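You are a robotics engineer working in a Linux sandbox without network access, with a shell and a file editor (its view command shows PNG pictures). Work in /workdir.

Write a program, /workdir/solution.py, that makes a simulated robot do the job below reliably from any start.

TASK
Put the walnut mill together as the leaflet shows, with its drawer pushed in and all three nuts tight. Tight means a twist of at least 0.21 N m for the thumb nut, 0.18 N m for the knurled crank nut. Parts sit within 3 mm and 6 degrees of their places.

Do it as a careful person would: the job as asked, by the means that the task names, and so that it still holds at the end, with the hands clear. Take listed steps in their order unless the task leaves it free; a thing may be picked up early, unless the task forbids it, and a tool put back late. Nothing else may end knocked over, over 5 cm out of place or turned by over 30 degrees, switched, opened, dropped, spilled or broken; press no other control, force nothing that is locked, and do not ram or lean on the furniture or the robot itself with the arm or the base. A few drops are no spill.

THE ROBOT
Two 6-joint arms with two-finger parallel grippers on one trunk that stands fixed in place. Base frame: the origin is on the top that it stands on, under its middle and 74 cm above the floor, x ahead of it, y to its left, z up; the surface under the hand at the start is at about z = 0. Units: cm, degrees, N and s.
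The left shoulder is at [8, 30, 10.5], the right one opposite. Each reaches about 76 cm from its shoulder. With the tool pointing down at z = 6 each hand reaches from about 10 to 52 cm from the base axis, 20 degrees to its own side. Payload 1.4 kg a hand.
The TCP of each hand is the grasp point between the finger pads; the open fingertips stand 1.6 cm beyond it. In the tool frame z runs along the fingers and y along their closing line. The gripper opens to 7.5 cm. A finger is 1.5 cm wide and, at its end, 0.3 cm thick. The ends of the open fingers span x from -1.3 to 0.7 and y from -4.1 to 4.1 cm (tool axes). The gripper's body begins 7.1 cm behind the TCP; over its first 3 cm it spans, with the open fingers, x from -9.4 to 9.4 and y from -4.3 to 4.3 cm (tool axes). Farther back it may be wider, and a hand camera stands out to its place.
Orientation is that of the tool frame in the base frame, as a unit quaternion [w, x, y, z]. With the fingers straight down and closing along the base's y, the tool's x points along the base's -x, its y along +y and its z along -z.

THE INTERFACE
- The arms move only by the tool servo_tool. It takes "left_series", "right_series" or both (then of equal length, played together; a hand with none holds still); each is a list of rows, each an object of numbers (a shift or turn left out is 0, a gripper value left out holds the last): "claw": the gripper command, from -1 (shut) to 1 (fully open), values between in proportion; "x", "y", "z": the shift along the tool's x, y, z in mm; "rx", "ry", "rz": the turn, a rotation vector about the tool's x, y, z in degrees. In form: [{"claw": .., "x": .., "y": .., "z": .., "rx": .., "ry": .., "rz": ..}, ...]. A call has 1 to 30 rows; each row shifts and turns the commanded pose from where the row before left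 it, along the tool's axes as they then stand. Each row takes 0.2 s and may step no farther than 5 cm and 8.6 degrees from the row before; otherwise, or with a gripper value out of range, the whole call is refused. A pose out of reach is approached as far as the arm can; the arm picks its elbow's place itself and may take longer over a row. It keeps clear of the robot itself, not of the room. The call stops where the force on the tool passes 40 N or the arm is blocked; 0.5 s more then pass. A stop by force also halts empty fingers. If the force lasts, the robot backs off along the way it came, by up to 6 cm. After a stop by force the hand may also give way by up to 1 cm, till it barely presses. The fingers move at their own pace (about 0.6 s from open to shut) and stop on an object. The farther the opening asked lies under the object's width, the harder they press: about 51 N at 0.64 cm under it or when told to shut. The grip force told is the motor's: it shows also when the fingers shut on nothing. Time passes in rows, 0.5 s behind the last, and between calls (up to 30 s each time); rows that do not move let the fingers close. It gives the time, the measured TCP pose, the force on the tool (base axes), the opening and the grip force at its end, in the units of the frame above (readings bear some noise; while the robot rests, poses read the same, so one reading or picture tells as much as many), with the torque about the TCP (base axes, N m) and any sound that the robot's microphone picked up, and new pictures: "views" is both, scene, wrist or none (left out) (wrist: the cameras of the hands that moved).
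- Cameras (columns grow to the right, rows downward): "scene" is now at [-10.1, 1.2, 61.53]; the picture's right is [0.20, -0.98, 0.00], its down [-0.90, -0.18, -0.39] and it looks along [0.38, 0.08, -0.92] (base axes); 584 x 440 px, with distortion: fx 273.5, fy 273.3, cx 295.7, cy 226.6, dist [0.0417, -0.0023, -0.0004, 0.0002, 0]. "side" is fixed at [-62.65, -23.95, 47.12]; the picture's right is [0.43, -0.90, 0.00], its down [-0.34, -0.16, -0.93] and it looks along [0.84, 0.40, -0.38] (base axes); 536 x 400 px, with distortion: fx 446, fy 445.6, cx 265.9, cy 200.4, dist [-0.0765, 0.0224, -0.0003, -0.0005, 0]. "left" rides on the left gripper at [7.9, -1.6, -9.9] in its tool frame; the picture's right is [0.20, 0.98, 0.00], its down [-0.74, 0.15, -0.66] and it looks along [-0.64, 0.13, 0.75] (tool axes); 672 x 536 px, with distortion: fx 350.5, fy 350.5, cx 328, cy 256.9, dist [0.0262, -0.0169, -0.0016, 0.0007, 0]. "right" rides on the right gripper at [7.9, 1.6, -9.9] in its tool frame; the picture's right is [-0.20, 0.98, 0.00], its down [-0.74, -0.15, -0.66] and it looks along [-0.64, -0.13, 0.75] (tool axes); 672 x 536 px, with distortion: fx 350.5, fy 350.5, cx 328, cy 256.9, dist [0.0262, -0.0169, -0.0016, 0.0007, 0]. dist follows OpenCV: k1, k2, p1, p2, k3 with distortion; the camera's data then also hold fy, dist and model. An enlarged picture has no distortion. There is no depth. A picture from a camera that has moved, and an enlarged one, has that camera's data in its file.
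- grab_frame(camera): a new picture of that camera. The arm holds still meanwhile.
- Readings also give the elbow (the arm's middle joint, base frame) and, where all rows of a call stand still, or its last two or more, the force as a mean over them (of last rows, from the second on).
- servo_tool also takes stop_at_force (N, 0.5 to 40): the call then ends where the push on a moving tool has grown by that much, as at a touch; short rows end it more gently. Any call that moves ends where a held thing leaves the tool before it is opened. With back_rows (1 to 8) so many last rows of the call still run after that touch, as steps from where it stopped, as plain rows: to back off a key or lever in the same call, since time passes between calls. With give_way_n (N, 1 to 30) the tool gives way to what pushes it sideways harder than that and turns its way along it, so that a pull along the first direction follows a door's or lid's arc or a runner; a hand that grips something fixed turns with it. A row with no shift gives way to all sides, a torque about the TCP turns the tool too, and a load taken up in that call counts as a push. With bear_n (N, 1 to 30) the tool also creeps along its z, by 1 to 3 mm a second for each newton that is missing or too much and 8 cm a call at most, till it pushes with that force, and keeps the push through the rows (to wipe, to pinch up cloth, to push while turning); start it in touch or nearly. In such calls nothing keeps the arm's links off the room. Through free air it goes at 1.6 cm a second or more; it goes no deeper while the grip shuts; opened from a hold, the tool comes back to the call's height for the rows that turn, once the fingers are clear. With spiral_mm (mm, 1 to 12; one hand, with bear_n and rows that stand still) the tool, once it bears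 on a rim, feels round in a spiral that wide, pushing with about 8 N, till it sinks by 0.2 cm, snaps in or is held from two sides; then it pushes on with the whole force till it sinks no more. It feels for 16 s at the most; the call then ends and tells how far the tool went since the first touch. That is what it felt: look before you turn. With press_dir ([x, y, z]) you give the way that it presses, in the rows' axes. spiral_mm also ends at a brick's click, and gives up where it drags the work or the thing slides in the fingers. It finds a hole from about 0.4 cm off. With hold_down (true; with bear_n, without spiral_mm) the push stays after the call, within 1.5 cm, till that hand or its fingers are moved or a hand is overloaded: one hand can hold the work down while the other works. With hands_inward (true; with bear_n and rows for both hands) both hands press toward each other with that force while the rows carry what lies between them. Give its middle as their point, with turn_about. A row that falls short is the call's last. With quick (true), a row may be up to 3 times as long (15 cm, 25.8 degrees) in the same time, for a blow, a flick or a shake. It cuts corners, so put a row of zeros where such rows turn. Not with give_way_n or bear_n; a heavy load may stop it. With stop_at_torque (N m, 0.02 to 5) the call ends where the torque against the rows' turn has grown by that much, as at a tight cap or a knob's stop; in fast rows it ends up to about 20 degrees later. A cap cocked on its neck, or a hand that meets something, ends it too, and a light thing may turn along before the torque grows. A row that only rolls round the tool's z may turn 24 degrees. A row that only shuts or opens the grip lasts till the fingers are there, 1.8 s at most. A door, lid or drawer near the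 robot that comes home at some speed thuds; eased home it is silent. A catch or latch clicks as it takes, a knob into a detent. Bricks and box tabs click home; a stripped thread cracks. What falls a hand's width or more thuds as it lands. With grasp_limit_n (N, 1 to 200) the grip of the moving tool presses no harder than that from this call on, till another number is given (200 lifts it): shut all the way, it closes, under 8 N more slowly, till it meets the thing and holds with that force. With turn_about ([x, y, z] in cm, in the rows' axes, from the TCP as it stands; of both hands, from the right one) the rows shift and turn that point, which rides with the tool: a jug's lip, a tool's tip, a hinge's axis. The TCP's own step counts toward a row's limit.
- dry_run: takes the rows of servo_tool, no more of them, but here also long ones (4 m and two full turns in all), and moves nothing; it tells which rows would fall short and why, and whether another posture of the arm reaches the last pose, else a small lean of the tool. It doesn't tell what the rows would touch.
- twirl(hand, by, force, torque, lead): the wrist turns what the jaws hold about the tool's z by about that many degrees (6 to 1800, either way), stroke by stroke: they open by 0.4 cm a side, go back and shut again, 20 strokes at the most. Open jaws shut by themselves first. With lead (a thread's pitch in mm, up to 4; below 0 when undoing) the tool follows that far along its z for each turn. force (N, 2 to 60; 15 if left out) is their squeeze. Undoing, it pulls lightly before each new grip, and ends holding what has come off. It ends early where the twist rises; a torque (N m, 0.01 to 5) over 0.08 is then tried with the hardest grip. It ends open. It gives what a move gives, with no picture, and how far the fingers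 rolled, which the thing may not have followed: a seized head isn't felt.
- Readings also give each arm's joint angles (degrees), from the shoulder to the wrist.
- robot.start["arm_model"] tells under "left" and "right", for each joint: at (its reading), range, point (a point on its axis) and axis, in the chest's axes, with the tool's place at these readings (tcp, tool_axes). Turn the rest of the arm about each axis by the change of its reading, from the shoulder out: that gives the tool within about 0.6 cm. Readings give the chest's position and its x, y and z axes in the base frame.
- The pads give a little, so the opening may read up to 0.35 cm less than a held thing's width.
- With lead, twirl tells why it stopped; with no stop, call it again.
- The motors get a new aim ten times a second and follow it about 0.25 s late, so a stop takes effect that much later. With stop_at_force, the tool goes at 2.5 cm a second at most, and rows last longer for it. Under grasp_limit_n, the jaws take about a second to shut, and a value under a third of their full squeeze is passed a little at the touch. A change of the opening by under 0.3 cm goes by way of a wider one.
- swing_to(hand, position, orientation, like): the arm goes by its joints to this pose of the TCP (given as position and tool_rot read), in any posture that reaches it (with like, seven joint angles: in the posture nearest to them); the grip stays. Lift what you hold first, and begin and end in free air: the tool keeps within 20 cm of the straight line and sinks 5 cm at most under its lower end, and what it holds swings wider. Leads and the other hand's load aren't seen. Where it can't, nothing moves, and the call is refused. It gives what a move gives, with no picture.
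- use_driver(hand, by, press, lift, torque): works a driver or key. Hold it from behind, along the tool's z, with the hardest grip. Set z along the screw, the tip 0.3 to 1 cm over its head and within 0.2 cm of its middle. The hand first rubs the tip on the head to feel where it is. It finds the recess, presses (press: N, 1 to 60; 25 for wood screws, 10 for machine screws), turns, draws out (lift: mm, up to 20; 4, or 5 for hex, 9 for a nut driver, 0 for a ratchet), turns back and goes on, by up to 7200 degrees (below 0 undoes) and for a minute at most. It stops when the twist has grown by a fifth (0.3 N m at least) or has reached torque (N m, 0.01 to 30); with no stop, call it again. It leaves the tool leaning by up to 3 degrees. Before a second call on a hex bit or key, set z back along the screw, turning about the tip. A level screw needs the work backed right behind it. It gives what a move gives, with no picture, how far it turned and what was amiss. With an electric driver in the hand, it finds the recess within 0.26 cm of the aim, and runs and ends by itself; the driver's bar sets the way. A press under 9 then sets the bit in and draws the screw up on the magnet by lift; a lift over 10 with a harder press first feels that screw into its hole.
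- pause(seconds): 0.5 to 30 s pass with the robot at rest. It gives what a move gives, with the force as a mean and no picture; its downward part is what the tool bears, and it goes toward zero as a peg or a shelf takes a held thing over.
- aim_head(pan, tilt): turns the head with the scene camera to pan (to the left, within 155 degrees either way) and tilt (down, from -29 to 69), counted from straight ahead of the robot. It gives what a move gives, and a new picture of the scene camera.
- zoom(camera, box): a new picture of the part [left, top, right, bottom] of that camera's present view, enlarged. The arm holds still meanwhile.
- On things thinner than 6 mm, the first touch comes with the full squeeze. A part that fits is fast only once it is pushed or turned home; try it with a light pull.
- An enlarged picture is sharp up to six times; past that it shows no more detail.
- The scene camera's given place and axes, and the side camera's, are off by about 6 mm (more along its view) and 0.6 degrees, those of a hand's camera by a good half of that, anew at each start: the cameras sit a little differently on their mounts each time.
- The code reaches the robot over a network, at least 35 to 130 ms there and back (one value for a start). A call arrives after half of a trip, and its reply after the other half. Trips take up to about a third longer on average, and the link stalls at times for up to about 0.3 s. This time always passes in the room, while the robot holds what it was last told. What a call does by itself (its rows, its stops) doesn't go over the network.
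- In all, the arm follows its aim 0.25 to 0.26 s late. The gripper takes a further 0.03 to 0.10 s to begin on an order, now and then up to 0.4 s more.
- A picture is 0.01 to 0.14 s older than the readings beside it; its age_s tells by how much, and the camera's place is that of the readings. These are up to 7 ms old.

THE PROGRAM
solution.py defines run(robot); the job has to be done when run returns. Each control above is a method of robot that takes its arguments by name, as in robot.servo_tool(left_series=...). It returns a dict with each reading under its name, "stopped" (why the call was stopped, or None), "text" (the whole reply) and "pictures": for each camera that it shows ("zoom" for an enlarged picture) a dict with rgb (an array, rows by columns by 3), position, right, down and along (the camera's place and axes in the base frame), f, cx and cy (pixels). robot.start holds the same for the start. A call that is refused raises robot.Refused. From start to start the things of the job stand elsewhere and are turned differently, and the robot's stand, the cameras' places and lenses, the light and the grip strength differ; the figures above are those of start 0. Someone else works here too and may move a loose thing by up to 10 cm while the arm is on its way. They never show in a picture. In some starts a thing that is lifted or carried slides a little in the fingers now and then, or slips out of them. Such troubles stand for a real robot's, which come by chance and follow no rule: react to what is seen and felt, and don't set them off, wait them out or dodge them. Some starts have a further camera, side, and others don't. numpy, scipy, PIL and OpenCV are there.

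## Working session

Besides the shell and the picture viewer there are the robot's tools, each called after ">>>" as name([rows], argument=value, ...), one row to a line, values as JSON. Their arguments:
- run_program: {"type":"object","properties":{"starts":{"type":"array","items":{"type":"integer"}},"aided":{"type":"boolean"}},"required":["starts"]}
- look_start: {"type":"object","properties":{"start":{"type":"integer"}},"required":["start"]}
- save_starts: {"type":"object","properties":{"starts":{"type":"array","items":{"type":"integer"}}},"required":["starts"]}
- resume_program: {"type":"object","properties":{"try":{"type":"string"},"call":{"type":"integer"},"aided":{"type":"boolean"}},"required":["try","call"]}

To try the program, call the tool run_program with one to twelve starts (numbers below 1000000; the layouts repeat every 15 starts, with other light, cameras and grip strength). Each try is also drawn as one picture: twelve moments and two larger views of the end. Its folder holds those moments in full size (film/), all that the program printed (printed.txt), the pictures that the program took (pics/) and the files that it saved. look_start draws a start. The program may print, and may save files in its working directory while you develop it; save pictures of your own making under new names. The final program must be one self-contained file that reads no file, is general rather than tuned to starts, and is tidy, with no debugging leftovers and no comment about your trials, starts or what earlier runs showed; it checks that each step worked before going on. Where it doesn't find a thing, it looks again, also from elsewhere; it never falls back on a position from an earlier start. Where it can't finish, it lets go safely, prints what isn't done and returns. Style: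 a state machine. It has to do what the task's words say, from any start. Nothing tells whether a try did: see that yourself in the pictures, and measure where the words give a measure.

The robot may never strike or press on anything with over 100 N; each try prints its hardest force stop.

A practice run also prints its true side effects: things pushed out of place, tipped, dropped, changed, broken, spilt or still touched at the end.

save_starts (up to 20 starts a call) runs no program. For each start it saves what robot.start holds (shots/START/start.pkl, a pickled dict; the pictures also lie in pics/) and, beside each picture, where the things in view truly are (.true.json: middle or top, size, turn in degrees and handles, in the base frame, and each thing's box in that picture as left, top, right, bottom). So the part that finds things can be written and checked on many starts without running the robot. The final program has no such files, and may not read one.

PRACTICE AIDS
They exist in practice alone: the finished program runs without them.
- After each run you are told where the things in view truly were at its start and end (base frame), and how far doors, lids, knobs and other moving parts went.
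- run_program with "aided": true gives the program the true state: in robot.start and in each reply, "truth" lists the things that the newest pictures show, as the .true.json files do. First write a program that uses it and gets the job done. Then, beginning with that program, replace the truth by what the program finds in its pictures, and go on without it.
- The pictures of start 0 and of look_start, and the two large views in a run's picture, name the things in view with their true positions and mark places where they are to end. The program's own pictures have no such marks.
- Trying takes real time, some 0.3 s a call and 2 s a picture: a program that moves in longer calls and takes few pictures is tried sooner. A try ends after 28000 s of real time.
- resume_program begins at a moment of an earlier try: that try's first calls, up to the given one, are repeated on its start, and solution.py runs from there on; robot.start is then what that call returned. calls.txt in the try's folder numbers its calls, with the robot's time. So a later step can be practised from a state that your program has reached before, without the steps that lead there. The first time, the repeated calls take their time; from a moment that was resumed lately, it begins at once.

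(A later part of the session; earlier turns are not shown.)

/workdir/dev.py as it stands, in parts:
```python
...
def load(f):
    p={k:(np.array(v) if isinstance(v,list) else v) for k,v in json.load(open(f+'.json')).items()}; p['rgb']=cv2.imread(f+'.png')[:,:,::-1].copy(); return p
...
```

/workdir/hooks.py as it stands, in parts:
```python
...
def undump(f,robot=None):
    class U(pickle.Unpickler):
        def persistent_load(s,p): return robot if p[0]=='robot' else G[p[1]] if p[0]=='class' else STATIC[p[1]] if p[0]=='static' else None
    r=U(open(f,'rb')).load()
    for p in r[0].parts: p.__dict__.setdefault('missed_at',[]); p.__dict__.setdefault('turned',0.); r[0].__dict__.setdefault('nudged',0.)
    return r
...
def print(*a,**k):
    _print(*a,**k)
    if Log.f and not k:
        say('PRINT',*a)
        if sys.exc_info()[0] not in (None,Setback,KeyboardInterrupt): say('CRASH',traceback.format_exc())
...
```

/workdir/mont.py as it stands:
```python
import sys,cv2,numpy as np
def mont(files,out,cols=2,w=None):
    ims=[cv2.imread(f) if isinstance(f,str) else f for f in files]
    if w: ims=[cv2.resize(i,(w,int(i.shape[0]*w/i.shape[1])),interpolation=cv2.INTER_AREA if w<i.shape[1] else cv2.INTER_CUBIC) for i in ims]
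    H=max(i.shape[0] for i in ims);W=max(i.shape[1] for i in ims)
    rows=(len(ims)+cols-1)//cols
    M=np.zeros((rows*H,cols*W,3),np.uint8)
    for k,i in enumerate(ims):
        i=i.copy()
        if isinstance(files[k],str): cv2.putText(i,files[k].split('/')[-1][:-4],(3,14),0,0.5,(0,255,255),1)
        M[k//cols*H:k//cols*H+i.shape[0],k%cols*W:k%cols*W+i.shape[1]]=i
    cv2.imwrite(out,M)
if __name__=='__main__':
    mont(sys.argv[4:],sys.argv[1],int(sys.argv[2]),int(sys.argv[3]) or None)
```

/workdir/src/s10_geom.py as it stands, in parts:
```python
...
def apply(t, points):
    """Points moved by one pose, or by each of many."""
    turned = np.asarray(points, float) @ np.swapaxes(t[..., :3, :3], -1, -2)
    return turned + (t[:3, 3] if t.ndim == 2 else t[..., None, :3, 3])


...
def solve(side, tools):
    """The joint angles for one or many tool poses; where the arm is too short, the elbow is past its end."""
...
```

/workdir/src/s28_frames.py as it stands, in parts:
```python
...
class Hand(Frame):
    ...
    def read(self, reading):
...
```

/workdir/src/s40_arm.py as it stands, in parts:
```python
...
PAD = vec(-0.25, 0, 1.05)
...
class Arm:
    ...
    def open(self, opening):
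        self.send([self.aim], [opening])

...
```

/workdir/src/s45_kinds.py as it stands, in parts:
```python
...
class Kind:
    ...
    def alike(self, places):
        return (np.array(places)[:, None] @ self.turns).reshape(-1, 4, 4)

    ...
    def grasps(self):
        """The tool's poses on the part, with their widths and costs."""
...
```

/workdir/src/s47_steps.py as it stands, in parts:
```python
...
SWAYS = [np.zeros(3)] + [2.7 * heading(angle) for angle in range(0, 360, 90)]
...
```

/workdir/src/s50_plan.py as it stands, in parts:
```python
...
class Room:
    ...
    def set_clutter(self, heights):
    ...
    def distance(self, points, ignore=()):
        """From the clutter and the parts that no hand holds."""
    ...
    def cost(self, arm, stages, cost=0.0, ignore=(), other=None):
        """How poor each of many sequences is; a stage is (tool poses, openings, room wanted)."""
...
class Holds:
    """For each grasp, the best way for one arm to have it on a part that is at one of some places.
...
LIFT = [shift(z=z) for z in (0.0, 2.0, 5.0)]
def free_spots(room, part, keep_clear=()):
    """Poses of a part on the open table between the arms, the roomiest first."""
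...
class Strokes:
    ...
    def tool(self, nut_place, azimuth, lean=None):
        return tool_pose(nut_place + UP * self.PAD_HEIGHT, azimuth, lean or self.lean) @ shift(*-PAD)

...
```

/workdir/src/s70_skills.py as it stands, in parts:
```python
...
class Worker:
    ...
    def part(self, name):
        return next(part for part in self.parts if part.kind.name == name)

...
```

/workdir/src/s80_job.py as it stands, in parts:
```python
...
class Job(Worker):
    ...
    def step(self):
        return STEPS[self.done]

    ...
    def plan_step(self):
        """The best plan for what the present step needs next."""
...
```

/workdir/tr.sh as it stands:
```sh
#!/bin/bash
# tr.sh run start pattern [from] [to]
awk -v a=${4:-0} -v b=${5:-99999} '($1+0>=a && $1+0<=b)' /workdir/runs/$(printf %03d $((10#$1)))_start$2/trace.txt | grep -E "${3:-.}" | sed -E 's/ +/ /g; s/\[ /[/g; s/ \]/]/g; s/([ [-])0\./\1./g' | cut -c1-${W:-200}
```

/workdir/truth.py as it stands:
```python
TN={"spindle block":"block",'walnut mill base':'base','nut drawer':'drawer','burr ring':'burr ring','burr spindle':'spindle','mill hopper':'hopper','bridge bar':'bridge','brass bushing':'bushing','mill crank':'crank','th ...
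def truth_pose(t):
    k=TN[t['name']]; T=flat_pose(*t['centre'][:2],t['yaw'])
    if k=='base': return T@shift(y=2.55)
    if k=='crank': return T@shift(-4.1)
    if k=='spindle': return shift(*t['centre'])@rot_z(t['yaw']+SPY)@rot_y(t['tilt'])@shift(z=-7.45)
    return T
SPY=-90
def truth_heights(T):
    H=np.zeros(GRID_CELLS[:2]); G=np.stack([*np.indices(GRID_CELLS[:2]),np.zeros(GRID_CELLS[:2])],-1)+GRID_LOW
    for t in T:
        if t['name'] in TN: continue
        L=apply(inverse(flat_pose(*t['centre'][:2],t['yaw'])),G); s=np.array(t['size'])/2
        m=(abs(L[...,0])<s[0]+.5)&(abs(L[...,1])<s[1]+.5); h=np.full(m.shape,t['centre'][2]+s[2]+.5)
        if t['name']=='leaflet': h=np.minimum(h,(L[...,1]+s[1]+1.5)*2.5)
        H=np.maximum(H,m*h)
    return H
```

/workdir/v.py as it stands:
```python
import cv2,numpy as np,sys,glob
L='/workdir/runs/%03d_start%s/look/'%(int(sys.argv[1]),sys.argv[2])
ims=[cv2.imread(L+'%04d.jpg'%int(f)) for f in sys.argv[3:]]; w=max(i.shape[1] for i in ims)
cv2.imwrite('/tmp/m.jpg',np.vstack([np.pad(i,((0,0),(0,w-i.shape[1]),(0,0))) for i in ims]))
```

```bash
cd /workdir && cat > /tmp/a.py <<'EOF'
exec(open('/workdir/dev.py').read())
s,_=undump('runs/031_start39/ck/0069_choose.pkl'); s.room.set_clutter(s.room.heights)
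d=s.part('drawer'); room=s.room
print('lane room',room.distance(s.lane,[s.mill,*s.loose_parts]).min(), 'leaflet',s.part('leaflet').middle, s.part('leaflet').distance(s.lane).min(),'mill',s.mill.middle)
print('spots',free_spots(room,d))
for room.slack in (0,0.4):
    moves=s.step.moves(s.mill.world,SWAYS[0])
    for a in s.arms.values():
        H=Holds(room,a,d.kind.grasps,d.kind.alike([s.seat]),moves,[d]); P=Holds(room,a,d.kind.grasps,d.kind.alike([d.world]),LIFT,[d])
        print(room.slack,a.side,'seat',np.isfinite(H.cost).sum(),H.cost.min(),'pick',np.isfinite(P.cost).sum(),P.cost.min(),'both',(H.cost+P.cost).min())
        for k in np.argsort(H.cost)[:3]:
            if np.isfinite(H.cost[k]): print('    ',k,apply(d.kind.grasps[0][k],PAD),d.kind.grasps[0][k][:3,2],H.cost[k],solve(a.side,H.tool[k]).round())
    t0=time.time(); c=s.plan_step(); print('plan',c and (c.arm.side,c.cost,c.final,c.goal[:3,3]),time.time()-t0)
EOF
python3 /tmp/a.py; ls runs/031_start39/look | head -n 30 | tr '\n' ' '
```

```text
lane room 4.2414613 leaflet [56.44 -8.09 13.16] 4.241461494599788 mill [31.14  9.86  9.45]
spots [array([48. , 22. ,  0.5]), array([36. , 30. ,  0.5]), array([ 34. , -30. ,   0.5]), array([26. , 30. ,  0.5])]
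0 left seat 0 inf pick 25 0.19341429651098768 both inf
0 right seat 18 0.6466047529244106 pick 0 inf both inf
     15 [-1.5  -4.03  3.3 ] [ 0.34  0.   -0.94] 0.6466047529244106 [54. 31. 80. 49.  1.  4.]
     14 [-1.5  -4.03  3.3 ] [ 0.26  0.   -0.97] 0.6795977442714555 [53. 36. 71. 58.  1.  4.]
     90 [ 1.5  -4.03  3.3 ] [ 0.42  0.   -0.91] 0.8460656741840192 [53. 33. 78. 44.  2.  3.]
plan None 2.498056173324585
0.4 left seat 3 6.413457504694277 pick 27 0.19341429651098768 both 6.606871801205265
     203 [ 4.22 -0.8   2.8 ] [-0.   -0.26 -0.97] 6.413457504694277 [-31.  10. 110.  46.   3.   9.]
     202 [ 4.22 -0.8   2.8 ] [-0.   -0.17 -0.98] 9.202682667319097 [-32.  14. 104.  52.   2.   9.]
     201 [ 4.22 -0.8   2.8 ] [-0.   -0.09 -1.  ] 13.34423459400243 [-32.  19.  98.  58.   1.   8.]
0.4 right seat 24 0.6466047529244106 pick 0 inf both inf
     15 [-1.5  -4.03  3.3 ] [ 0.34  0.   -0.94] 0.6466047529244106 [54. 31. 80. 49.  1.  4.]
     14 [-1.5  -4.03  3.3 ] [ 0.26  0.   -0.97] 0.6795977442714555 [53. 36. 71. 58.  1.  4.]
     90 [ 1.5  -4.03  3.3 ] [ 0.42  0.   -0.91] 0.8460656741840192 [53. 33. 78. 44.  2.  3.]
plan ('left', np.float64(13.820329305899541), True, array([30.9 , 10.03,  1.55])) 12.152039051055908
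0016_chart.png 0026_seek.jpg 0026_seek.pkl 0027_f.jpg 0028_f.jpg 0029_f.jpg 0030_f.jpg 0031_f.jpg 0032_f.jpg 0033_f.jpg 0034_f.jpg 0035_f.jpg 0036_f.jpg 0037_f.jpg 0038_f.jpg 0039_f.jpg 0051_chart.png 0063_seek.jpg 0063_seek.pkl 0069_chart.png 0073.jpg 0073.pkl 0076.jpg 0076.pkl 0082.jpg 0082.pkl 0086.jpg 0086.pkl 0089.jpg 0089.pkl 
```

```bash
cd /workdir && W=150 ./tr.sh 31 38 'STATE (fetch|insert|advance|nudge|screw|set_down)|PRINT' 0 2100 | sed -E 's/t=[0-9]+ cpu=[0-9]+//; s/ w [0-9.]+ pad/ pad/' | cut -c1-140
```

```text
101 STATE fetch drawer  drawer left cost 12.2 final True pad [-. -6.2 2.4] q [24. 3. 122. 50. -1. -18.] -> [-83. -22. 139. 63. 5. 93
112 STATE insert drawer  
150 STATE advance drawer  
150 STATE fetch burr ring  burr ring left cost 5.3 final True pad [-. -. 1.8] q [87. -8. 133. 43. -9. -40.] -> [-51. -20. 120. 66. 5
164 STATE insert burr ring  
187 STATE advance burr ring  
187 STATE fetch spindle  spindle left cost 10.0 final False pad [. . 9.] q [-14. 33. 85. 56. 6. 41.] -> [-58. 34. 84. 55. -4. -27.]
201 STATE set_down spindle  
213 STATE fetch spindle  spindle right cost 4.1 final True pad [. . 9.] q [32. 32. 98. 64. -23. 59.] -> [92. 13. 104. 17. 61. 39.]
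227 STATE insert spindle  
337 PRINT insert: the spindle does not go on
341 STATE set_down spindle  
370 STATE fetch spindle  spindle right cost 7.6 final True pad [-. . 10.2] q [50. 19. 118. 62. 20. -37.] -> [64. -2. 123. -8. -27. 
388 STATE insert spindle  
428 STATE advance spindle  
428 STATE fetch hopper  hopper left cost 4.0 final True pad [.72 4.09 4.95] q [38. 20. 104. 23. 32. 38.] -> [-79. -40. 130. 54. -29.
443 STATE insert hopper  
469 STATE advance hopper  
469 STATE fetch bridge  bridge right cost 3.1 final True pad [-4.2 -. .95] q [20. 17. 113. 34. -31. -60.] -> [68. 11. 85. 52. -14. 
483 STATE insert bridge  
514 STATE advance bridge  
514 STATE fetch bushing  bushing left cost 2.6 final True pad [. . 1.98] q [26. 12. 117. 31. 29. 52.] -> [-48. -37. 119. 63. 5. 7.
528 STATE insert bushing  
636 PRINT insert: the bushing does not go on
643 STATE set_down bushing  
673 STATE fetch bushing  bushing right cost 1.7 final True pad [-. . 1.98] q [44. -10. 144. 10. -16. -20.] -> [72. 14. 81. 45. -8.
685 STATE insert bushing  
785 PRINT insert: the bushing does not go on
790 STATE set_down bushing  
820 STATE fetch bushing  bushing right cost 3.4 final True pad [. . 1.98] q [42. -11. 147. 3. -19. -20.] -> [65. 18. 77. 52. -32. 
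833 STATE insert bushing  
939 PRINT insert: the bushing does not go on
944 STATE set_down bushing  
974 STATE fetch bushing  bushing left cost 5.2 final True pad [. -. 1.98] q [-50. 23. 103. 38. 37. 65.] -> [-36. -38. 120. 64. 24.
987 STATE insert bushing  
1079 STATE advance bushing  
1079 STATE fetch thumb nut  thumb nut right cost 3.7 final True pad [. -. 1.1] q [50. 54. 56. 36. 21. 28.] -> [81. 13. 80. 62. 33
1095 STATE insert thumb nut  
1111 STATE screw thumb nut  
1184 STATE advance thumb nut  
1184 STATE fetch thumb nut  thumb nut left cost 7.8 final True pad [-. . 1.1] q [1. 1. 130. 46. 35. 83.] -> [-49. -44. 120. 71. -
1197 STATE insert thumb nut  
1222 STATE screw thumb nut  
1366 STATE advance thumb nut  
1366 STATE screw thumb nut  
1409 STATE advance thumb nut  
1409 STATE fetch crank  crank right cost 7.5 final True pad [8.25 -. 3.] q [51. -2. 134. 44. -50. -85.] -> [73. 18. 70. 49. 30. 2
1423 STATE insert crank  
1450 STATE advance crank  
1450 STATE fetch crank nut  crank nut right cost 4.5 final True pad [-. -. 1.1] q [28. 36. 91. 9. -8. -8.] -> [83. 20. 67. 60. 32
1464 STATE insert crank nut  
1569 PRINT insert: the crank nut does not go on
1575 STATE set_down crank nut  
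1606 STATE fetch crank nut  crank nut left cost 5.4 final True pad [-. -. 1.1] q [-68. 16. 117. 17. -27. -38.] -> [-61. -38. 114.
1620 STATE insert crank nut  
1698 PRINT insert: something is in the crank nut's way
1704 STATE set_down crank nut  
1738 STATE fetch crank nut  crank nut left cost 8.0 final True pad [. -. 1.1] q [-69. 22. 105. 33. -29. -54.] -> [-41. -32. 109. 
1753 STATE insert crank nut  
1814 PRINT insert: the crank nut or the mill is not where it was
1822 STATE set_down crank nut  
1857 STATE fetch crank nut  crank nut left cost 10.2 final True pad [-. -. 1.1] q [-68. 15. 118. 13. -23. -31.] -> [-62. -36. 113
1871 STATE insert crank nut  
1898 PRINT insert: the crank nut or the mill is not where it was
1906 STATE set_down crank nut  
1908 PRINT set_down: the left arm was stopped on its way
1912 STATE set_down crank nut  
1946 STATE fetch crank nut  crank nut right cost 11.3 final True pad [. -. 1.1] q [56. -9. 145. 7. 16. 20.] -> [79. 21. 63. 62. 2
1958 STATE insert crank nut  
2013 PRINT insert: the crank nut does not sit right
2013 PRINT until 10 4936
```

```bash
cd /workdir && cat > hist.py <<'EOF'
import sys,pickle,numpy as np
np.set_printoptions(precision=2,suppress=True)
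L=pickle.load(open('/workdir/runs/%03d_start%s/log.pkl'%(int(sys.argv[1]),sys.argv[2]),'rb'))
name=sys.argv[3]; a,b=int(sys.argv[4]),int(sys.argv[5]); tol=float(sys.argv[6]) if len(sys.argv)>6 else .15
last=None; o=[]
for n,nm,kw,r in L:
    if not a<=n<=b: continue
    for t in r.get('truth') or []:
        if name in t['name']:
            v=np.r_[t['centre'],t['yaw']/20,t['tilt']/10]
            if last is None or abs(v-last).max()>tol: o.append(f"{n}:{np.array(t['centre'])} y{t['yaw']:.0f} t{t['tilt']:.0f}"); last=v
print('; '.join(o))
EOF
python3 hist.py 31 38 'burr spindle' 225 1470 0.25; echo; python3 hist.py 31 38 'base' 0 2013;echo; python3 hist.py 31 38 'ring' 170 2013; echo; python3 hist.py 31 38 bushing 1040 2013 0.1
```

```text
225:[25.2 -4.1  5. ] y61 t97; 228:[23.  12.4 22.4] y100 t7; 229:[18.5 13.4 20.6] y105 t2; 232:[18.5 14.  19.3] y106 t1; 233:[18.6 14.  18.7] y105 t1; 234:[18.6 14.  17.8] y105 t1; 235:[18.6 13.9 16.2] y105 t1; 251:[18.5 13.7 15.5] y106 t1; 256:[18.6 14.  15.3] y105 t1; 259:[18.5 13.9 15.9] y105 t1; 261:[18.5 14.  15.6] y105 t1; 263:[18.5 13.9 15.1] y105 t1; 264:[18.6 14.  14.3] y104 t1; 278:[18.8 13.8 14.6] y104 t2; 286:[18.7 13.8 14.1] y104 t1; 294:[18.7 13.9 14.4] y106 t1; 295:[18.7 13.9 14.1] y105 t1; 298:[18.6 13.9 14.4] y105 t1; 306:[18.7 13.9 14.1] y105 t1; 310:[18.6 13.9 14.4] y107 t1; 315:[18.8 13.8 14.1] y107 t1; 318:[18.8 13.8 14.4] y105 t2; 326:[18.7 13.8 14.1] y104 t1; 332:[18.7 13.8 14.6] y105 t1; 335:[18.7 13.9 14.1] y105 t1; 341:[18.6 13.6 21.2] y106 t1; 342:[ 26.  -21.4   6.6] y179 t94; 345:[ 25.5 -22.2   2.7] y-180 t95; 348:[ 25.7 -22.1   1.4] y-179 t95; 384:[ 25.5 -22.4   1.2] y-178 t96; 385:[ 25.9 -22.1   3.8] y-179 t95; 389:[18.1 12.8 20.7] y174 t2; 397:[18.6 13.9 19.8] y174 t0; 398:[18.7 13.8 19.4] y174 t0; 399:[18.7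 13.7 18.2] y174 t0; 400:[18.6 13.7 16.7] y174 t1; 404:[18.6 13.7 16.1] y174 t0; 410:[18.5 13.9 15.7] y174 t0; 411:[18.5 14.  15.4] y174 t1; 419:[18.6 13.8 14.8] y174 t0; 421:[18.6 13.7 14.5] y174 t1; 422:[18.6 13.7 14.1] y174 t1; 603:[18.6 14.  14.1] y174 t1; 642:[18.9 13.7 14.1] y174 t3; 704:[18.6 13.9 14.1] y174 t0; 857:[18.5 14.2 14.1] y174 t3; 859:[18.6 13.9 14.1] y174 t0; 1448:[18.7 13.9 14.1] y-178 t1; 1451:[18.7 13.9 14.1] y-165 t1

1:[16.1 13.7  9.4] y-86 t0; 1674:[16.3 13.6  9.5] y-86 t1; 1683:[16.5 13.6  9.6] y-86 t2; 1684:[16.7 13.7  9.8] y-86 t3; 1685:[16.5 13.8  9.5] y-87 t1; 1686:[16.9 13.8  9.8] y-87 t3; 1688:[16.5 13.9  9.4] y-88 t0; 1694:[16.7 13.9  9.6] y-88 t2; 1695:[16.5 14.   9.4] y-88 t0; 1794:[16.9 14.   9.7] y-88 t2; 1802:[16.7 13.9  9.5] y-88 t0; 1892:[17.1 13.9  9.8] y-88 t3; 1893:[16.7 13.9  9.4] y-88 t0; 1894:[17.  13.9  9.7] y-88 t2; 1904:[16.7 13.9  9.4] y-88 t0

170:[18.6 14.3 14.5] y-88 t1; 174:[18.4 13.8 12.4] y-87 t0; 179:[18.5 13.8 11.9] y-87 t0; 180:[18.6 13.9 11. ] y-87 t0; 181:[18.6 13.9 10.8] y-87 t1; 1674:[18.9 13.8 10.9] y-86 t1; 1684:[19.2 13.8 11.1] y-86 t3; 1685:[19.  13.9 10.9] y-87 t1; 1686:[19.5 14.  11.1] y-88 t3; 1687:[19.3 14.  11. ] y-88 t2; 1688:[18.9 14.  10.8] y-88 t0; 1694:[19.3 14.  11. ] y-88 t2; 1695:[19.  14.  10.8] y-89 t0; 1793:[19.2 14.  10.9] y-89 t1; 1794:[19.4 14.  11. ] y-89 t2; 1802:[19.2 14.  10.8] y-89 t0; 1892:[19.6 14.  11.1] y-89 t3; 1893:[19.2 14.  10.8] y-89 t0; 1894:[19.5 14.  11. ] y-89 t2; 1904:[19.2 13.9 10.8] y-89 t0

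1040:[18.6 13.8 17.6] y-51 t0; 1044:[18.7 13.8 17.8] y-51 t1; 1046:[18.7 13.7 17.4] y-51 t0; 1047:[18.7 13.9 17.4] y-52 t1; 1048:[18.7 13.7 17.3] y-51 t1; 1049:[18.7 13.8 17.5] y-50 t0; 1050:[18.6 13.8 17.6] y-49 t0; 1053:[18.5 13.8 17.7] y-50 t0; 1054:[18.5 13.7 17.4] y-50 t1; 1055:[18.5 14.  17.4] y-50 t0; 1056:[18.5 13.7 17.4] y-49 t2; 1057:[18.5 13.8 17.5] y-49 t1; 1061:[18.5 13.8 17.6] y-49 t0; 1063:[18.5 13.8 17.4] y-49 t1; 1064:[18.6 14.  17.4] y-50 t1; 1065:[18.6 13.8 17.4] y-49 t1; 1066:[18.6 14.  17.8] y-48 t1; 1070:[18.6 14.  17.7] y-48 t1; 1071:[18.7 14.  17.4] y-48 t1; 1074:[18.7 13.9 17.2] y-47 t0; 1446:[18.6 14.  17.1] y-45 t0; 1447:[18.6 13.9 17.1] y-41 t0; 1448:[18.7 13.9 17.1] y-36 t0; 1477:[18.7 14.  17.2] y-41 t1; 1478:[18.7 14.  17.1] y-46 t0; 1479:[18.7 13.9 17.2] y-41 t1; 1493:[18.5 13.8 17.2] y-41 t1; 1495:[18.6 13.9 17.1] y-41 t0; 1501:[18.5 13.9 17.1] y-44 t0; 1502:[18.7 13.9 17.2] y-43 t1; 1505:[18.7 13.9 17.1] y-41 t0; 1514:[18.7 14.  17.2] y-43 t1; 1515:[18.7 13.9 17.1] y-41 t0; 1519:[18.7 14.  17.2] y-43 t1; 1525:[18.6 14.  17.2] y-45 t1; 1526:[18.7 14.  17.2] y-41 t1; 1535:[18.7 13.9 17.2] y-43 t1; 1536:[18.7 13.9 17.1] y-41 t0; 1540:[18.6 13.9 17.2] y-38 t1; 1542:[18.7 14.  17.2] y-42 t0; 1549:[18.6 14.  17.2] y-46 t1; 1550:[18.7 14.  17.2] y-42 t1; 1551:[18.7 13.9 17.2] y-40 t0; 1561:[18.7 13.9 17.1] y-42 t0; 1566:[18.7 14.  17.1] y-44 t0; 1568:[18.7 14.  17.2] y-42 t1; 1574:[18.5 13.8 17.1] y-41 t0; 1576:[18.7 13.8 17.4] y-41 t11; 1634:[18.8 13.8 17.4] y-41 t12; 1672:[18.9 13.8 17.5] y-41 t12; 1673:[18.8 13.7 17.4] y-41 t12; 1674:[19.1 13.8 17.5] y-41 t13; 1680:[19.3 13.8 17.6] y-41 t13; 1684:[19.7 13.8 17.7] y-42 t14; 1685:[19.2 13.9 17.5] y-43 t13; 1686:[20.  13.9 17.7] y-43 t15; 1687:[19.7 13.9 17.6] y-43 t14; 1688:[19.1 13.9 17.4] y-43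 t12; 1691:[19.2 13.9 17.5] y-43 t13; 1692:[19.3 13.9 17.5] y-43 t13; 1694:[19.6 13.9 17.6] y-44 t13; 1695:[19.1 14.  17.4] y-43 t11; 1793:[19.4 14.  17.5] y-44 t12; 1794:[19.8 14.  17.6] y-44 t14; 1798:[20.  14.  17.6] y-44 t14; 1799:[19.8 14.  17.6] y-45 t14; 1800:[19.7 14.  17.6] y-45 t13; 1801:[19.9 14.  17.6] y-45 t14; 1802:[19.4 13.9 17.5] y-45 t13; 1803:[19.3 13.9 17.4] y-45 t13; 1808:[19.4 14.  17.5] y-45 t13; 1809:[19.3 14.  17.4] y-46 t12; 1811:[19.6 14.  17.5] y-44 t13; 1820:[19.3 14.  17.4] y-44 t12; 1890:[19.4 14.  17.5] y-44 t13; 1891:[19.6 14.  17.5] y-44 t13; 1892:[20.2 14.  17.7] y-45 t15; 1893:[19.4 13.9 17.4] y-44 t12; 1894:[19.9 14.  17.6] y-44 t14; 1895:[20.  14.  17.6] y-44 t14; 1904:[19.3 13.9 17.4] y-44 t12
```

```bash
cd /workdir && cat t.sh; W=230 ./tr.sh 31 38 'press|rub|LOOK' 227 275 | sed -E 's/ w [0-9.]+ F \[[^]]*\] Tz \S+//; s/dhand.*true-est/t-e/; s/ pad \[[^]]*\]//'
```

```text
#!/bin/bash
# short trace
W=400 ./tr.sh "$@" | sed -E 's/ F \[[^]]*\] Tz [-.0-9]+//; s/pad \[[^]]*\] //; s/ cpu=[0-9]+//' | cut -c1-${W:-170}
227 LOOK True 1 spindle=0.74 base=0.74 .7/0.8 t-e [-.49 -.1 .01] tilt 97/97.5
231 LOOK True 1 spindle=0.81 base=0.80 .0/0.8 t-e [-.21 -.21 -.91] tilt 2/1.7
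234 press<pass_gate r 6 lag [.08 -.02 -.] off [.07 -.01 4.65] rot [.06 -.07 -.12]
237 LOOK True 7 spindle=0.00 .0/0.0 t-e [-.27 -.27 -.96] tilt 1/0.5
244 press<pass_gate r 9 lag [.04 . 1.2] off [.13 .33 2.62] rot [1.64 -1.17 -.55]
245 press<rub r 26 lag [.87 -.91 .41] off [-.19 .4 2.79] rot [.77 -.18 -.83]
246 press<pass_gate r 8 lag [.19 .1 1.49] off [.26 .52 2.68] rot [2.21 -1.11 -1.15]
249 LOOK True 1 spindle=0.76 base=0.78 .4/0.8 t-e [-.27 -.16 -.92] tilt 2/0.9
255 press<pass_gate r 3 lag [.07 -.04 .32] off [.03 -.07 2.42] rot [.02 -.09 .17]
256 press<rub r 26 lag [.81 -.9 .1] off [-.27 .32 2.22] rot [.51 .26 -.02]
257 press<pass_gate r 7 lag [-.03 -.1 .31] off [-.01 -.05 2.15] rot [.4 -.4 .12]
263 press<pass_gate r 7 lag [-.01 -.06 .56] off [-.07 -.02 2.] rot [.13 -.33 -.08]
264 press<rub r 26 lag [.85 -.9 -.43] off [-.3 .16 1.36] rot [-.61 .36 -.42]
265 press<pass_gate r 7 lag [-.11 .03 -.23] off [-.18 -.05 .99] rot [-.54 -.16 .01]
266 press<lower r 8 lag [-.11 -.11 1.6] off [.13 .05 .87] rot [.7 -1.56 -.04]
269 LOOK True 1 spindle=0.82 base=0.68 .0/0.8 t-e [-.29 -.26 -.87] tilt 1/0.7
275 press<pass_gate r 6 lag [-.05 -.03 .51] off [.09 -.04 .81] rot [.34 .14 1.42]
```

```bash
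cd /workdir && python3 v.py 31 38 227 231 249 269 >/dev/null; W=260 ./tr.sh 31 38 'LOOK' 200 470 | sed -E 's/dhand \[[^]]*\] dlocal \[(\S+ \S+ \S+)[^]]*\] true-est/dl \1 t-e/; s/LOOK //'
```

```text
201 True 4 spindle=0.70 .8/0.6 dl .02 .07 .07 t-e [-.63 -.19 -.07] tilt 97/97.4
204 True 7 spindle=0.64 .6/0.6 dl -.47 -.1 .06 t-e [-.49 -.06 .06] tilt 93/94.0
207 True 7 spindle=0.68 .6/0.7 dl .07 -.01 -.03 t-e [-.51 -.1 -.01] tilt 96/96.3
213 True 4 spindle=0.64 .7/0.6 dl .01 .18 -.15 t-e [-.49 -.04 .02] tilt 96/96.9
218 True 1 spindle=0.70 base=0.77 .7/0.6/0.8 dl -.04 -.02 .02 t-e [-.49 -.02 .07] tilt 96/96.9
221 True 4 spindle=0.63 .7/0.6 dl .03 .02 -.05 t-e [-.45 -.04 .04] tilt 96/97.0
227 True 1 spindle=0.74 base=0.74 .7/0.8 dl .04 .05 -. t-e [-.49 -.1 .01] tilt 97/97.5
231 True 1 spindle=0.81 base=0.80 .0/0.8 dl -.02 -.02 . t-e [-.21 -.21 -.91] tilt 2/1.7
237 True 7 spindle=0.00 .0/0.0 dl . -. -.01 t-e [-.27 -.27 -.96] tilt 1/0.5
249 True 1 spindle=0.76 base=0.78 .4/0.8 dl -. -.01 -. t-e [-.27 -.16 -.92] tilt 2/0.9
269 True 1 spindle=0.82 base=0.68 .0/0.8 dl . .04 -.03 t-e [-.29 -.26 -.87] tilt 1/0.7
280 True 4 spindle=0.00 .0/0.0 dl .03 -.01 -.01 t-e [-.31 -.23 -.87] tilt 2/0.8
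300 True 1 spindle=0.85 base=0.68 .0/0.8 dl .02 -. . t-e [-.34 -.27 -.89] tilt 1/0.7
320 True 4 spindle=0.00 .0/0.0 dl .02 . -. t-e [-.3 -.2 -.87] tilt 2/1.1
340 True 1 spindle=0.80 base=0.69 .0/0.8 dl .02 -.01 .01 t-e [-.25 -.26 -.88] tilt 0/1.0
344 True 4 spindle=0.82 .9/0.8 dl .1 -. .04 t-e [-.37 -.17 -.09] tilt 94/94.6
347 True 4 spindle=0.80 .9/0.7 dl .09 -.02 . t-e [-.35 -.08 -.1] tilt 95/96.6
353 True 4 spindle=0.74 .8/0.7 dl -.02 .18 -.18 t-e [-.37 -.11 .06] tilt 96/97.1
374 True 1 spindle=0.80 .8/0.7/0.8 dl . -.01 .01 t-e [-.36 -.1 .07] tilt 96/97.2
377 True 4 spindle=0.76 .8/0.7 dl .03 -.02 .03 t-e [-.37 -.13 .08] tilt 96/97.5
388 True 1 spindle=0.79 .7/0.8 dl -.11 -.17 -.05 t-e [-.39 -.09 -.08] tilt 94/95.9
393 True 1 base=0.72 .7/0.7 dl -.03 .01 -. t-e [-.34 -.22 -.05] tilt 0/0.2
396 True 7 spindle=0.00 .0/0.0/0.0 dl .03 -.02 -.01 t-e [-.3 -.23 -.38] tilt 2/2.3
403 True 1 spindle=0.75 base=0.78 .8/0.7/0.7 dl -.02 -.04 .02 t-e [-.36 -.23 -.32] tilt 1/0.4
416 True 1 spindle=0.72 base=0.80 .9/0.7/0.6 dl -.01 .04 .01 t-e [-.3 -.24 -.25] tilt 1/0.3
428 True 1 spindle=0.77 base=0.79 .8/0.8/0.7 dl -.01 .04 .03 t-e [-.31 -.26 -.19] tilt 0/0.2
433 True 4 hopper=0.67 .7/0.6/0.6 dl .06 .04 .02 t-e [-.65 -.53 -.07] tilt 0/0.3
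436 True 1 hopper=0.80 .8/0.8 dl -.02 -. . t-e [-.67 -.53 -.07] tilt 0/0.2
443 True 1 hopper=0.87 .9/0.8 dl .25 .04 -.01 t-e [-.49 -.44 -.2] tilt 3/2.5
447 True 1 base=0.83 .9/0.8 dl -.02 -. -. t-e [-.35 -.28 -.05] tilt 0/0.2
451 True 1 hopper=0.83 base=0.77 .8/0.8/0.8/0.9 dl -. .03 -.01 t-e [-.29 -.28 -.21] tilt 2/1.9
459 True 1 hopper=0.74 base=0.69 .7/0.7/0.7/0.8 dl -.03 .01 -.04 t-e [-.39 -.26 -.12] tilt 0/0.4
469 True 1 hopper=0.77 base=0.74 .8/0.8/0.7/0.8 dl . -.04 -.02 t-e [-.33 -.22 -.18] tilt 0/0.0
```

View /tmp/m.jpg

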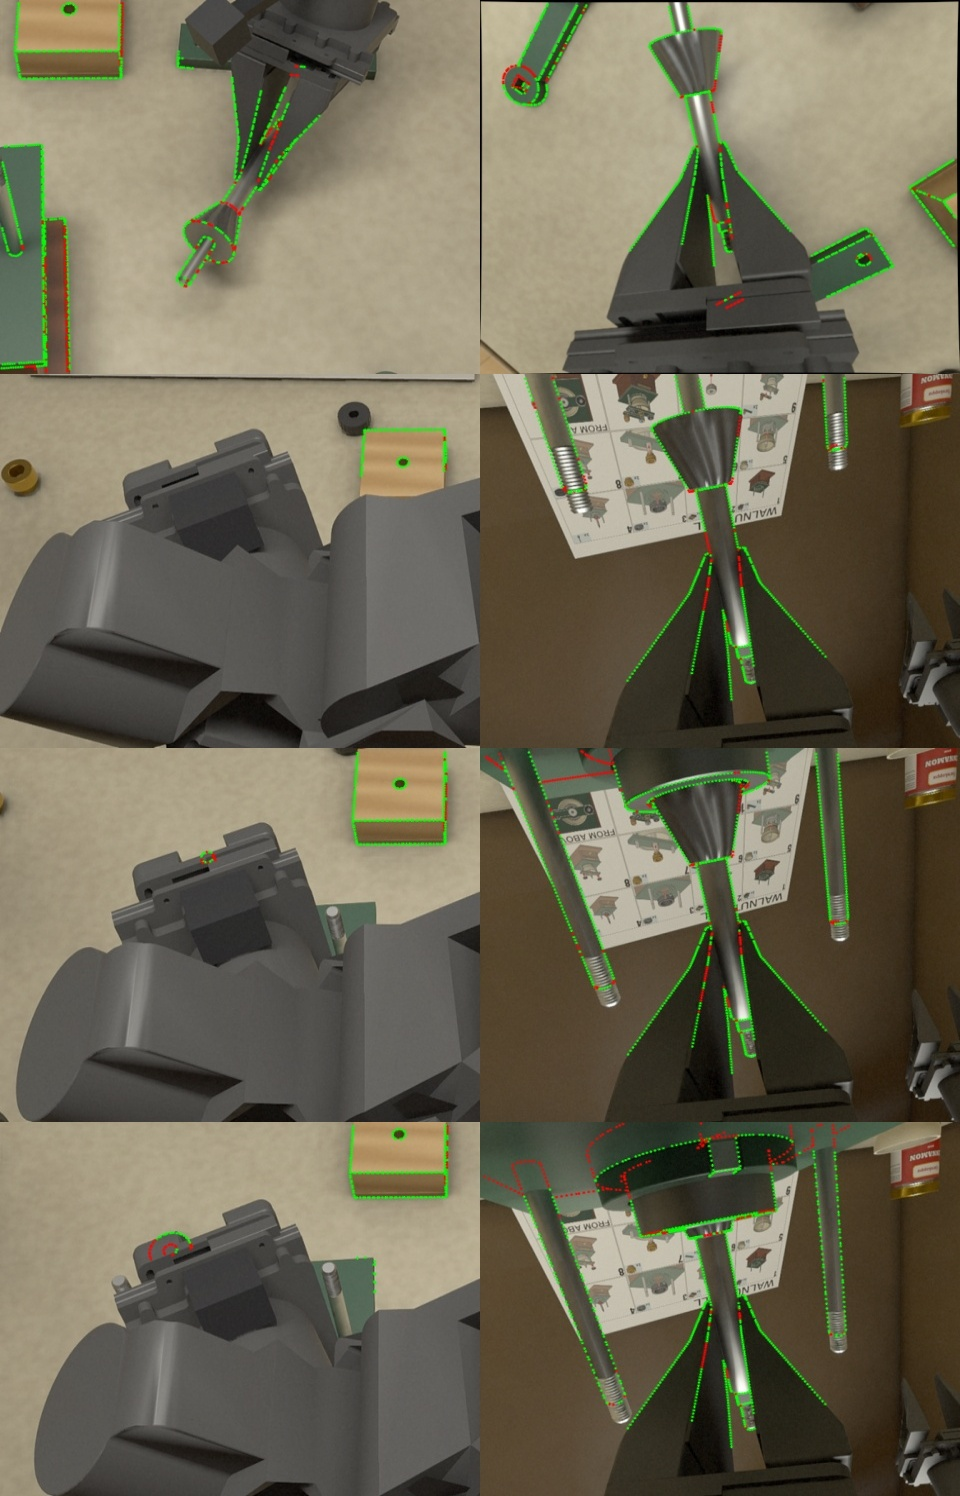

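```bash
cd /workdir && cat > l.sh <<'EOF'
#!/bin/bash
W=300 ./tr.sh "$@" | sed -E 's/ w [0-9.]+ F \[[^]]*\] Tz \S+//; s/ pad \[[^]]*\]//; s/dhand \[[^]]*\] dlocal \[(\S+ \S+ \S+)[^]]*\] true-est/dl \1 t-e/; s/LOOK //; s/ cpu=[0-9]+//; s/<pass_gate//'| cut -c1-${W:-150}
EOF
chmod +x l.sh; ./l.sh 31 38 'press|LOOK' 505 600; python3 hist.py 31 38 bushing 530 640 0.15; python3 v.py 31 38 $(ls runs/031_start38/look | grep -E '^05[3-6][0-9].jpg' | head -n 6 | tail -n 3 | cut -c1-4 | sed 's/^0//') > /dev/null
```

```text
506 True 1 bridge=0.93 base=0.80 .9/0.9 dl .01 .01 -. t-e [-.37 -.23 -.16] tilt 0/0.4
508 press r 6 lag [.05 . .] off [.05 .01 .15] rot [.18 -.09 .03]
509 press<lower r 4 lag [.02 .05 .85] off [.05 .1 .19] rot [1.23 -.33 -.13]
514 True 1 bridge=0.95 base=0.86 .9/1.0/0.9 dl .01 -.01 -.07 t-e [-.4 -.32 -.15] tilt 0/0.6
519 True 1 bushing=0.84 base=0.81 .9/0.8/0.8 dl -.04 -. .01 t-e [-.58 -.44 .03] tilt 0/0.4
522 True 1 bushing=0.72 base=0.84 .7/0.7 dl -.02 . -. t-e [-.56 -.45 .03] tilt 0/0.4
528 True 4 bushing=0.70 .6/0.7 dl .03 .03 .05 t-e [-.54 -.44 -.15] tilt 1/1.0
532 True 1 base=0.81 .8/0.8 dl -. -.01 -. t-e [-.34 -.26 -.04] tilt 0/0.2
536 True 1 bushing=0.75 base=0.83 .8/0.8/0.6/0.7 dl .02 -.01 -.04 t-e [-.3 -.24 -.19] tilt 1/1.2
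541 True 1 bushing=0.72 base=0.82 .6/0.8/0.6 dl . -.01 -.01 t-e [-.29 -.26 -.11] tilt 0/0.2
542 press l 6 lag [-. -.05 -.05] off [-.02 .01 4.9] rot [-.23 -.13 -.17]
546 True 7 bushing=0.00 .0/0.0/0.0 dl .01 . . t-e [-.33 -.23 -.16] tilt 0/0.3
548 press l 6 lag [-.05 .05 .1] off [-.07 .12 3.46] rot [.04 .11 .02]
551 press l 7 lag [. .05 .14] off [-.01 .11 2.8] rot [-.07 .12 -.16]
556 True 4 bushing=0.00 .0/0.0/0.0/0.0 dl -. -.01 -.01 t-e [-.33 -.25 -.11] tilt 1/0.2
560 True 7 bushing=0.00 .0/0.0/0.0 dl .02 . . t-e [-.3 -.2 -.15] tilt 1/0.2
561 press l 7 lag [-. .02 .08] off [.06 .09 .53] rot [-.15 .02 .2]
562 press<lower l 5 lag [-.02 -.08 .98] off [.07 -.05 .27] rot [-1.38 -1.17 -.4]
566 True 4 bushing=0.00 .0/0.0/0.0 dl . . -.01 t-e [-.36 -.28 -.06] tilt 0/0.5
568 press l 7 lag [.06 -.04 .55] off [.15 -.1 .27] rot [-.62 -.67 .15]
569 press<rub l 26 lag [.82 -1.06 .96] off [-.04 .18 .28] rot [.33 .05 -.57]
570 press l 7 lag [.09 .12 .78] off [.19 .06 .25] rot [-.87 -1.24 -.07]
574 press l 6 lag [.05 .03 .58] off [.23 -.06 .27] rot [-.31 -.33 1.44]
575 press<rub l 26 lag [.78 -1.03 .92] off [.02 .18 .25] rot [.51 .33 .12]
576 press l 7 lag [-.02 .07 .83] off [.16 -.03 .28] rot [-.67 -.87 1.23]
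580 True 4 bushing=0.00 .0/0.0/0.0 dl -. . -. t-e [-.41 -.22 -.09] tilt 1/0.4
586 press l 7 lag [-.05 -.01 .51] off [.22 -.03 .24] rot [-.47 -.36 -1.83]
587 press<rub l 26 lag [.81 -1.13 .93] off [.14 .12 .23] rot [.38 .25 -2.79]
588 press l 7 lag [-.12 .04 .77] off [.17 . .24] rot [-.9 -.95 -1.86]
595 press l 7 lag [-.02 .03 .58] off [-.06 .08 .26] rot [-.64 -.79 -.15]
596 press<rub l 26 lag [.9 -1.13 .93] off [-.08 .2 .24] rot [.11 .03 -.92]
597 press l 7 lag [.09 .01 .82] off [.05 .05 .26] rot [-.88 -.92 -.04]
530:[19.1 13.7 25.2] y-145 t1; 537:[18.5 14.1 23.4] y-145 t0; 538:[18.5 13.9 22.8] y-146 t0; 542:[18.6 13.9 21.8] y-146 t0; 543:[18.6 13.9 21.1] y-146 t0; 548:[18.5 14.  20.4] y-146 t1; 551:[18.6 13.9 19.8] y-146 t1; 552:[18.6 13.9 19. ] y-146 t1; 557:[18.7 14.  18.3] y-145 t1; 561:[18.7 13.9 17.5] y-145 t1; 562:[18.7 13.9 17.3] y-146 t2; 563:[18.7 13.8 17.4] y-146 t0; 567:[18.6 13.8 17.7] y-145 t1; 568:[18.7 13.7 17.3] y-145 t1; 569:[18.6 14.  17.3] y-146 t1; 571:[18.7 13.9 17.6] y-144 t1; 573:[18.7 13.7 17.6] y-144 t1; 574:[18.7 13.7 17.3] y-144 t1; 575:[18.6 14.  17.3] y-145 t1; 576:[18.7 13.8 17.3] y-144 t1; 581:[18.7 13.8 17.6] y-147 t1; 586:[18.7 13.8 17.3] y-147 t1; 589:[18.7 13.9 17.5] y-146 t0; 590:[18.7 13.8 17.7] y-145 t1; 595:[18.6 14.  17.3] y-145 t1; 602:[18.6 14.  17.7] y-145 t1; 604:[18.7 14.  17.3] y-145 t1; 608:[18.7 14.  17.5] y-143 t1; 613:[18.7 14.  17.3] y-143 t1; 616:[18.7 13.8 17.5] y-146 t0; 625:[18.6 13.7 17.3] y-146 t0; 629:[18.7 13.7 17.6] y-145 t1; 634:[18.7 13.8 17.3] y-145 t1; 635:[18.6 14.  17.3] y-146 t1
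```

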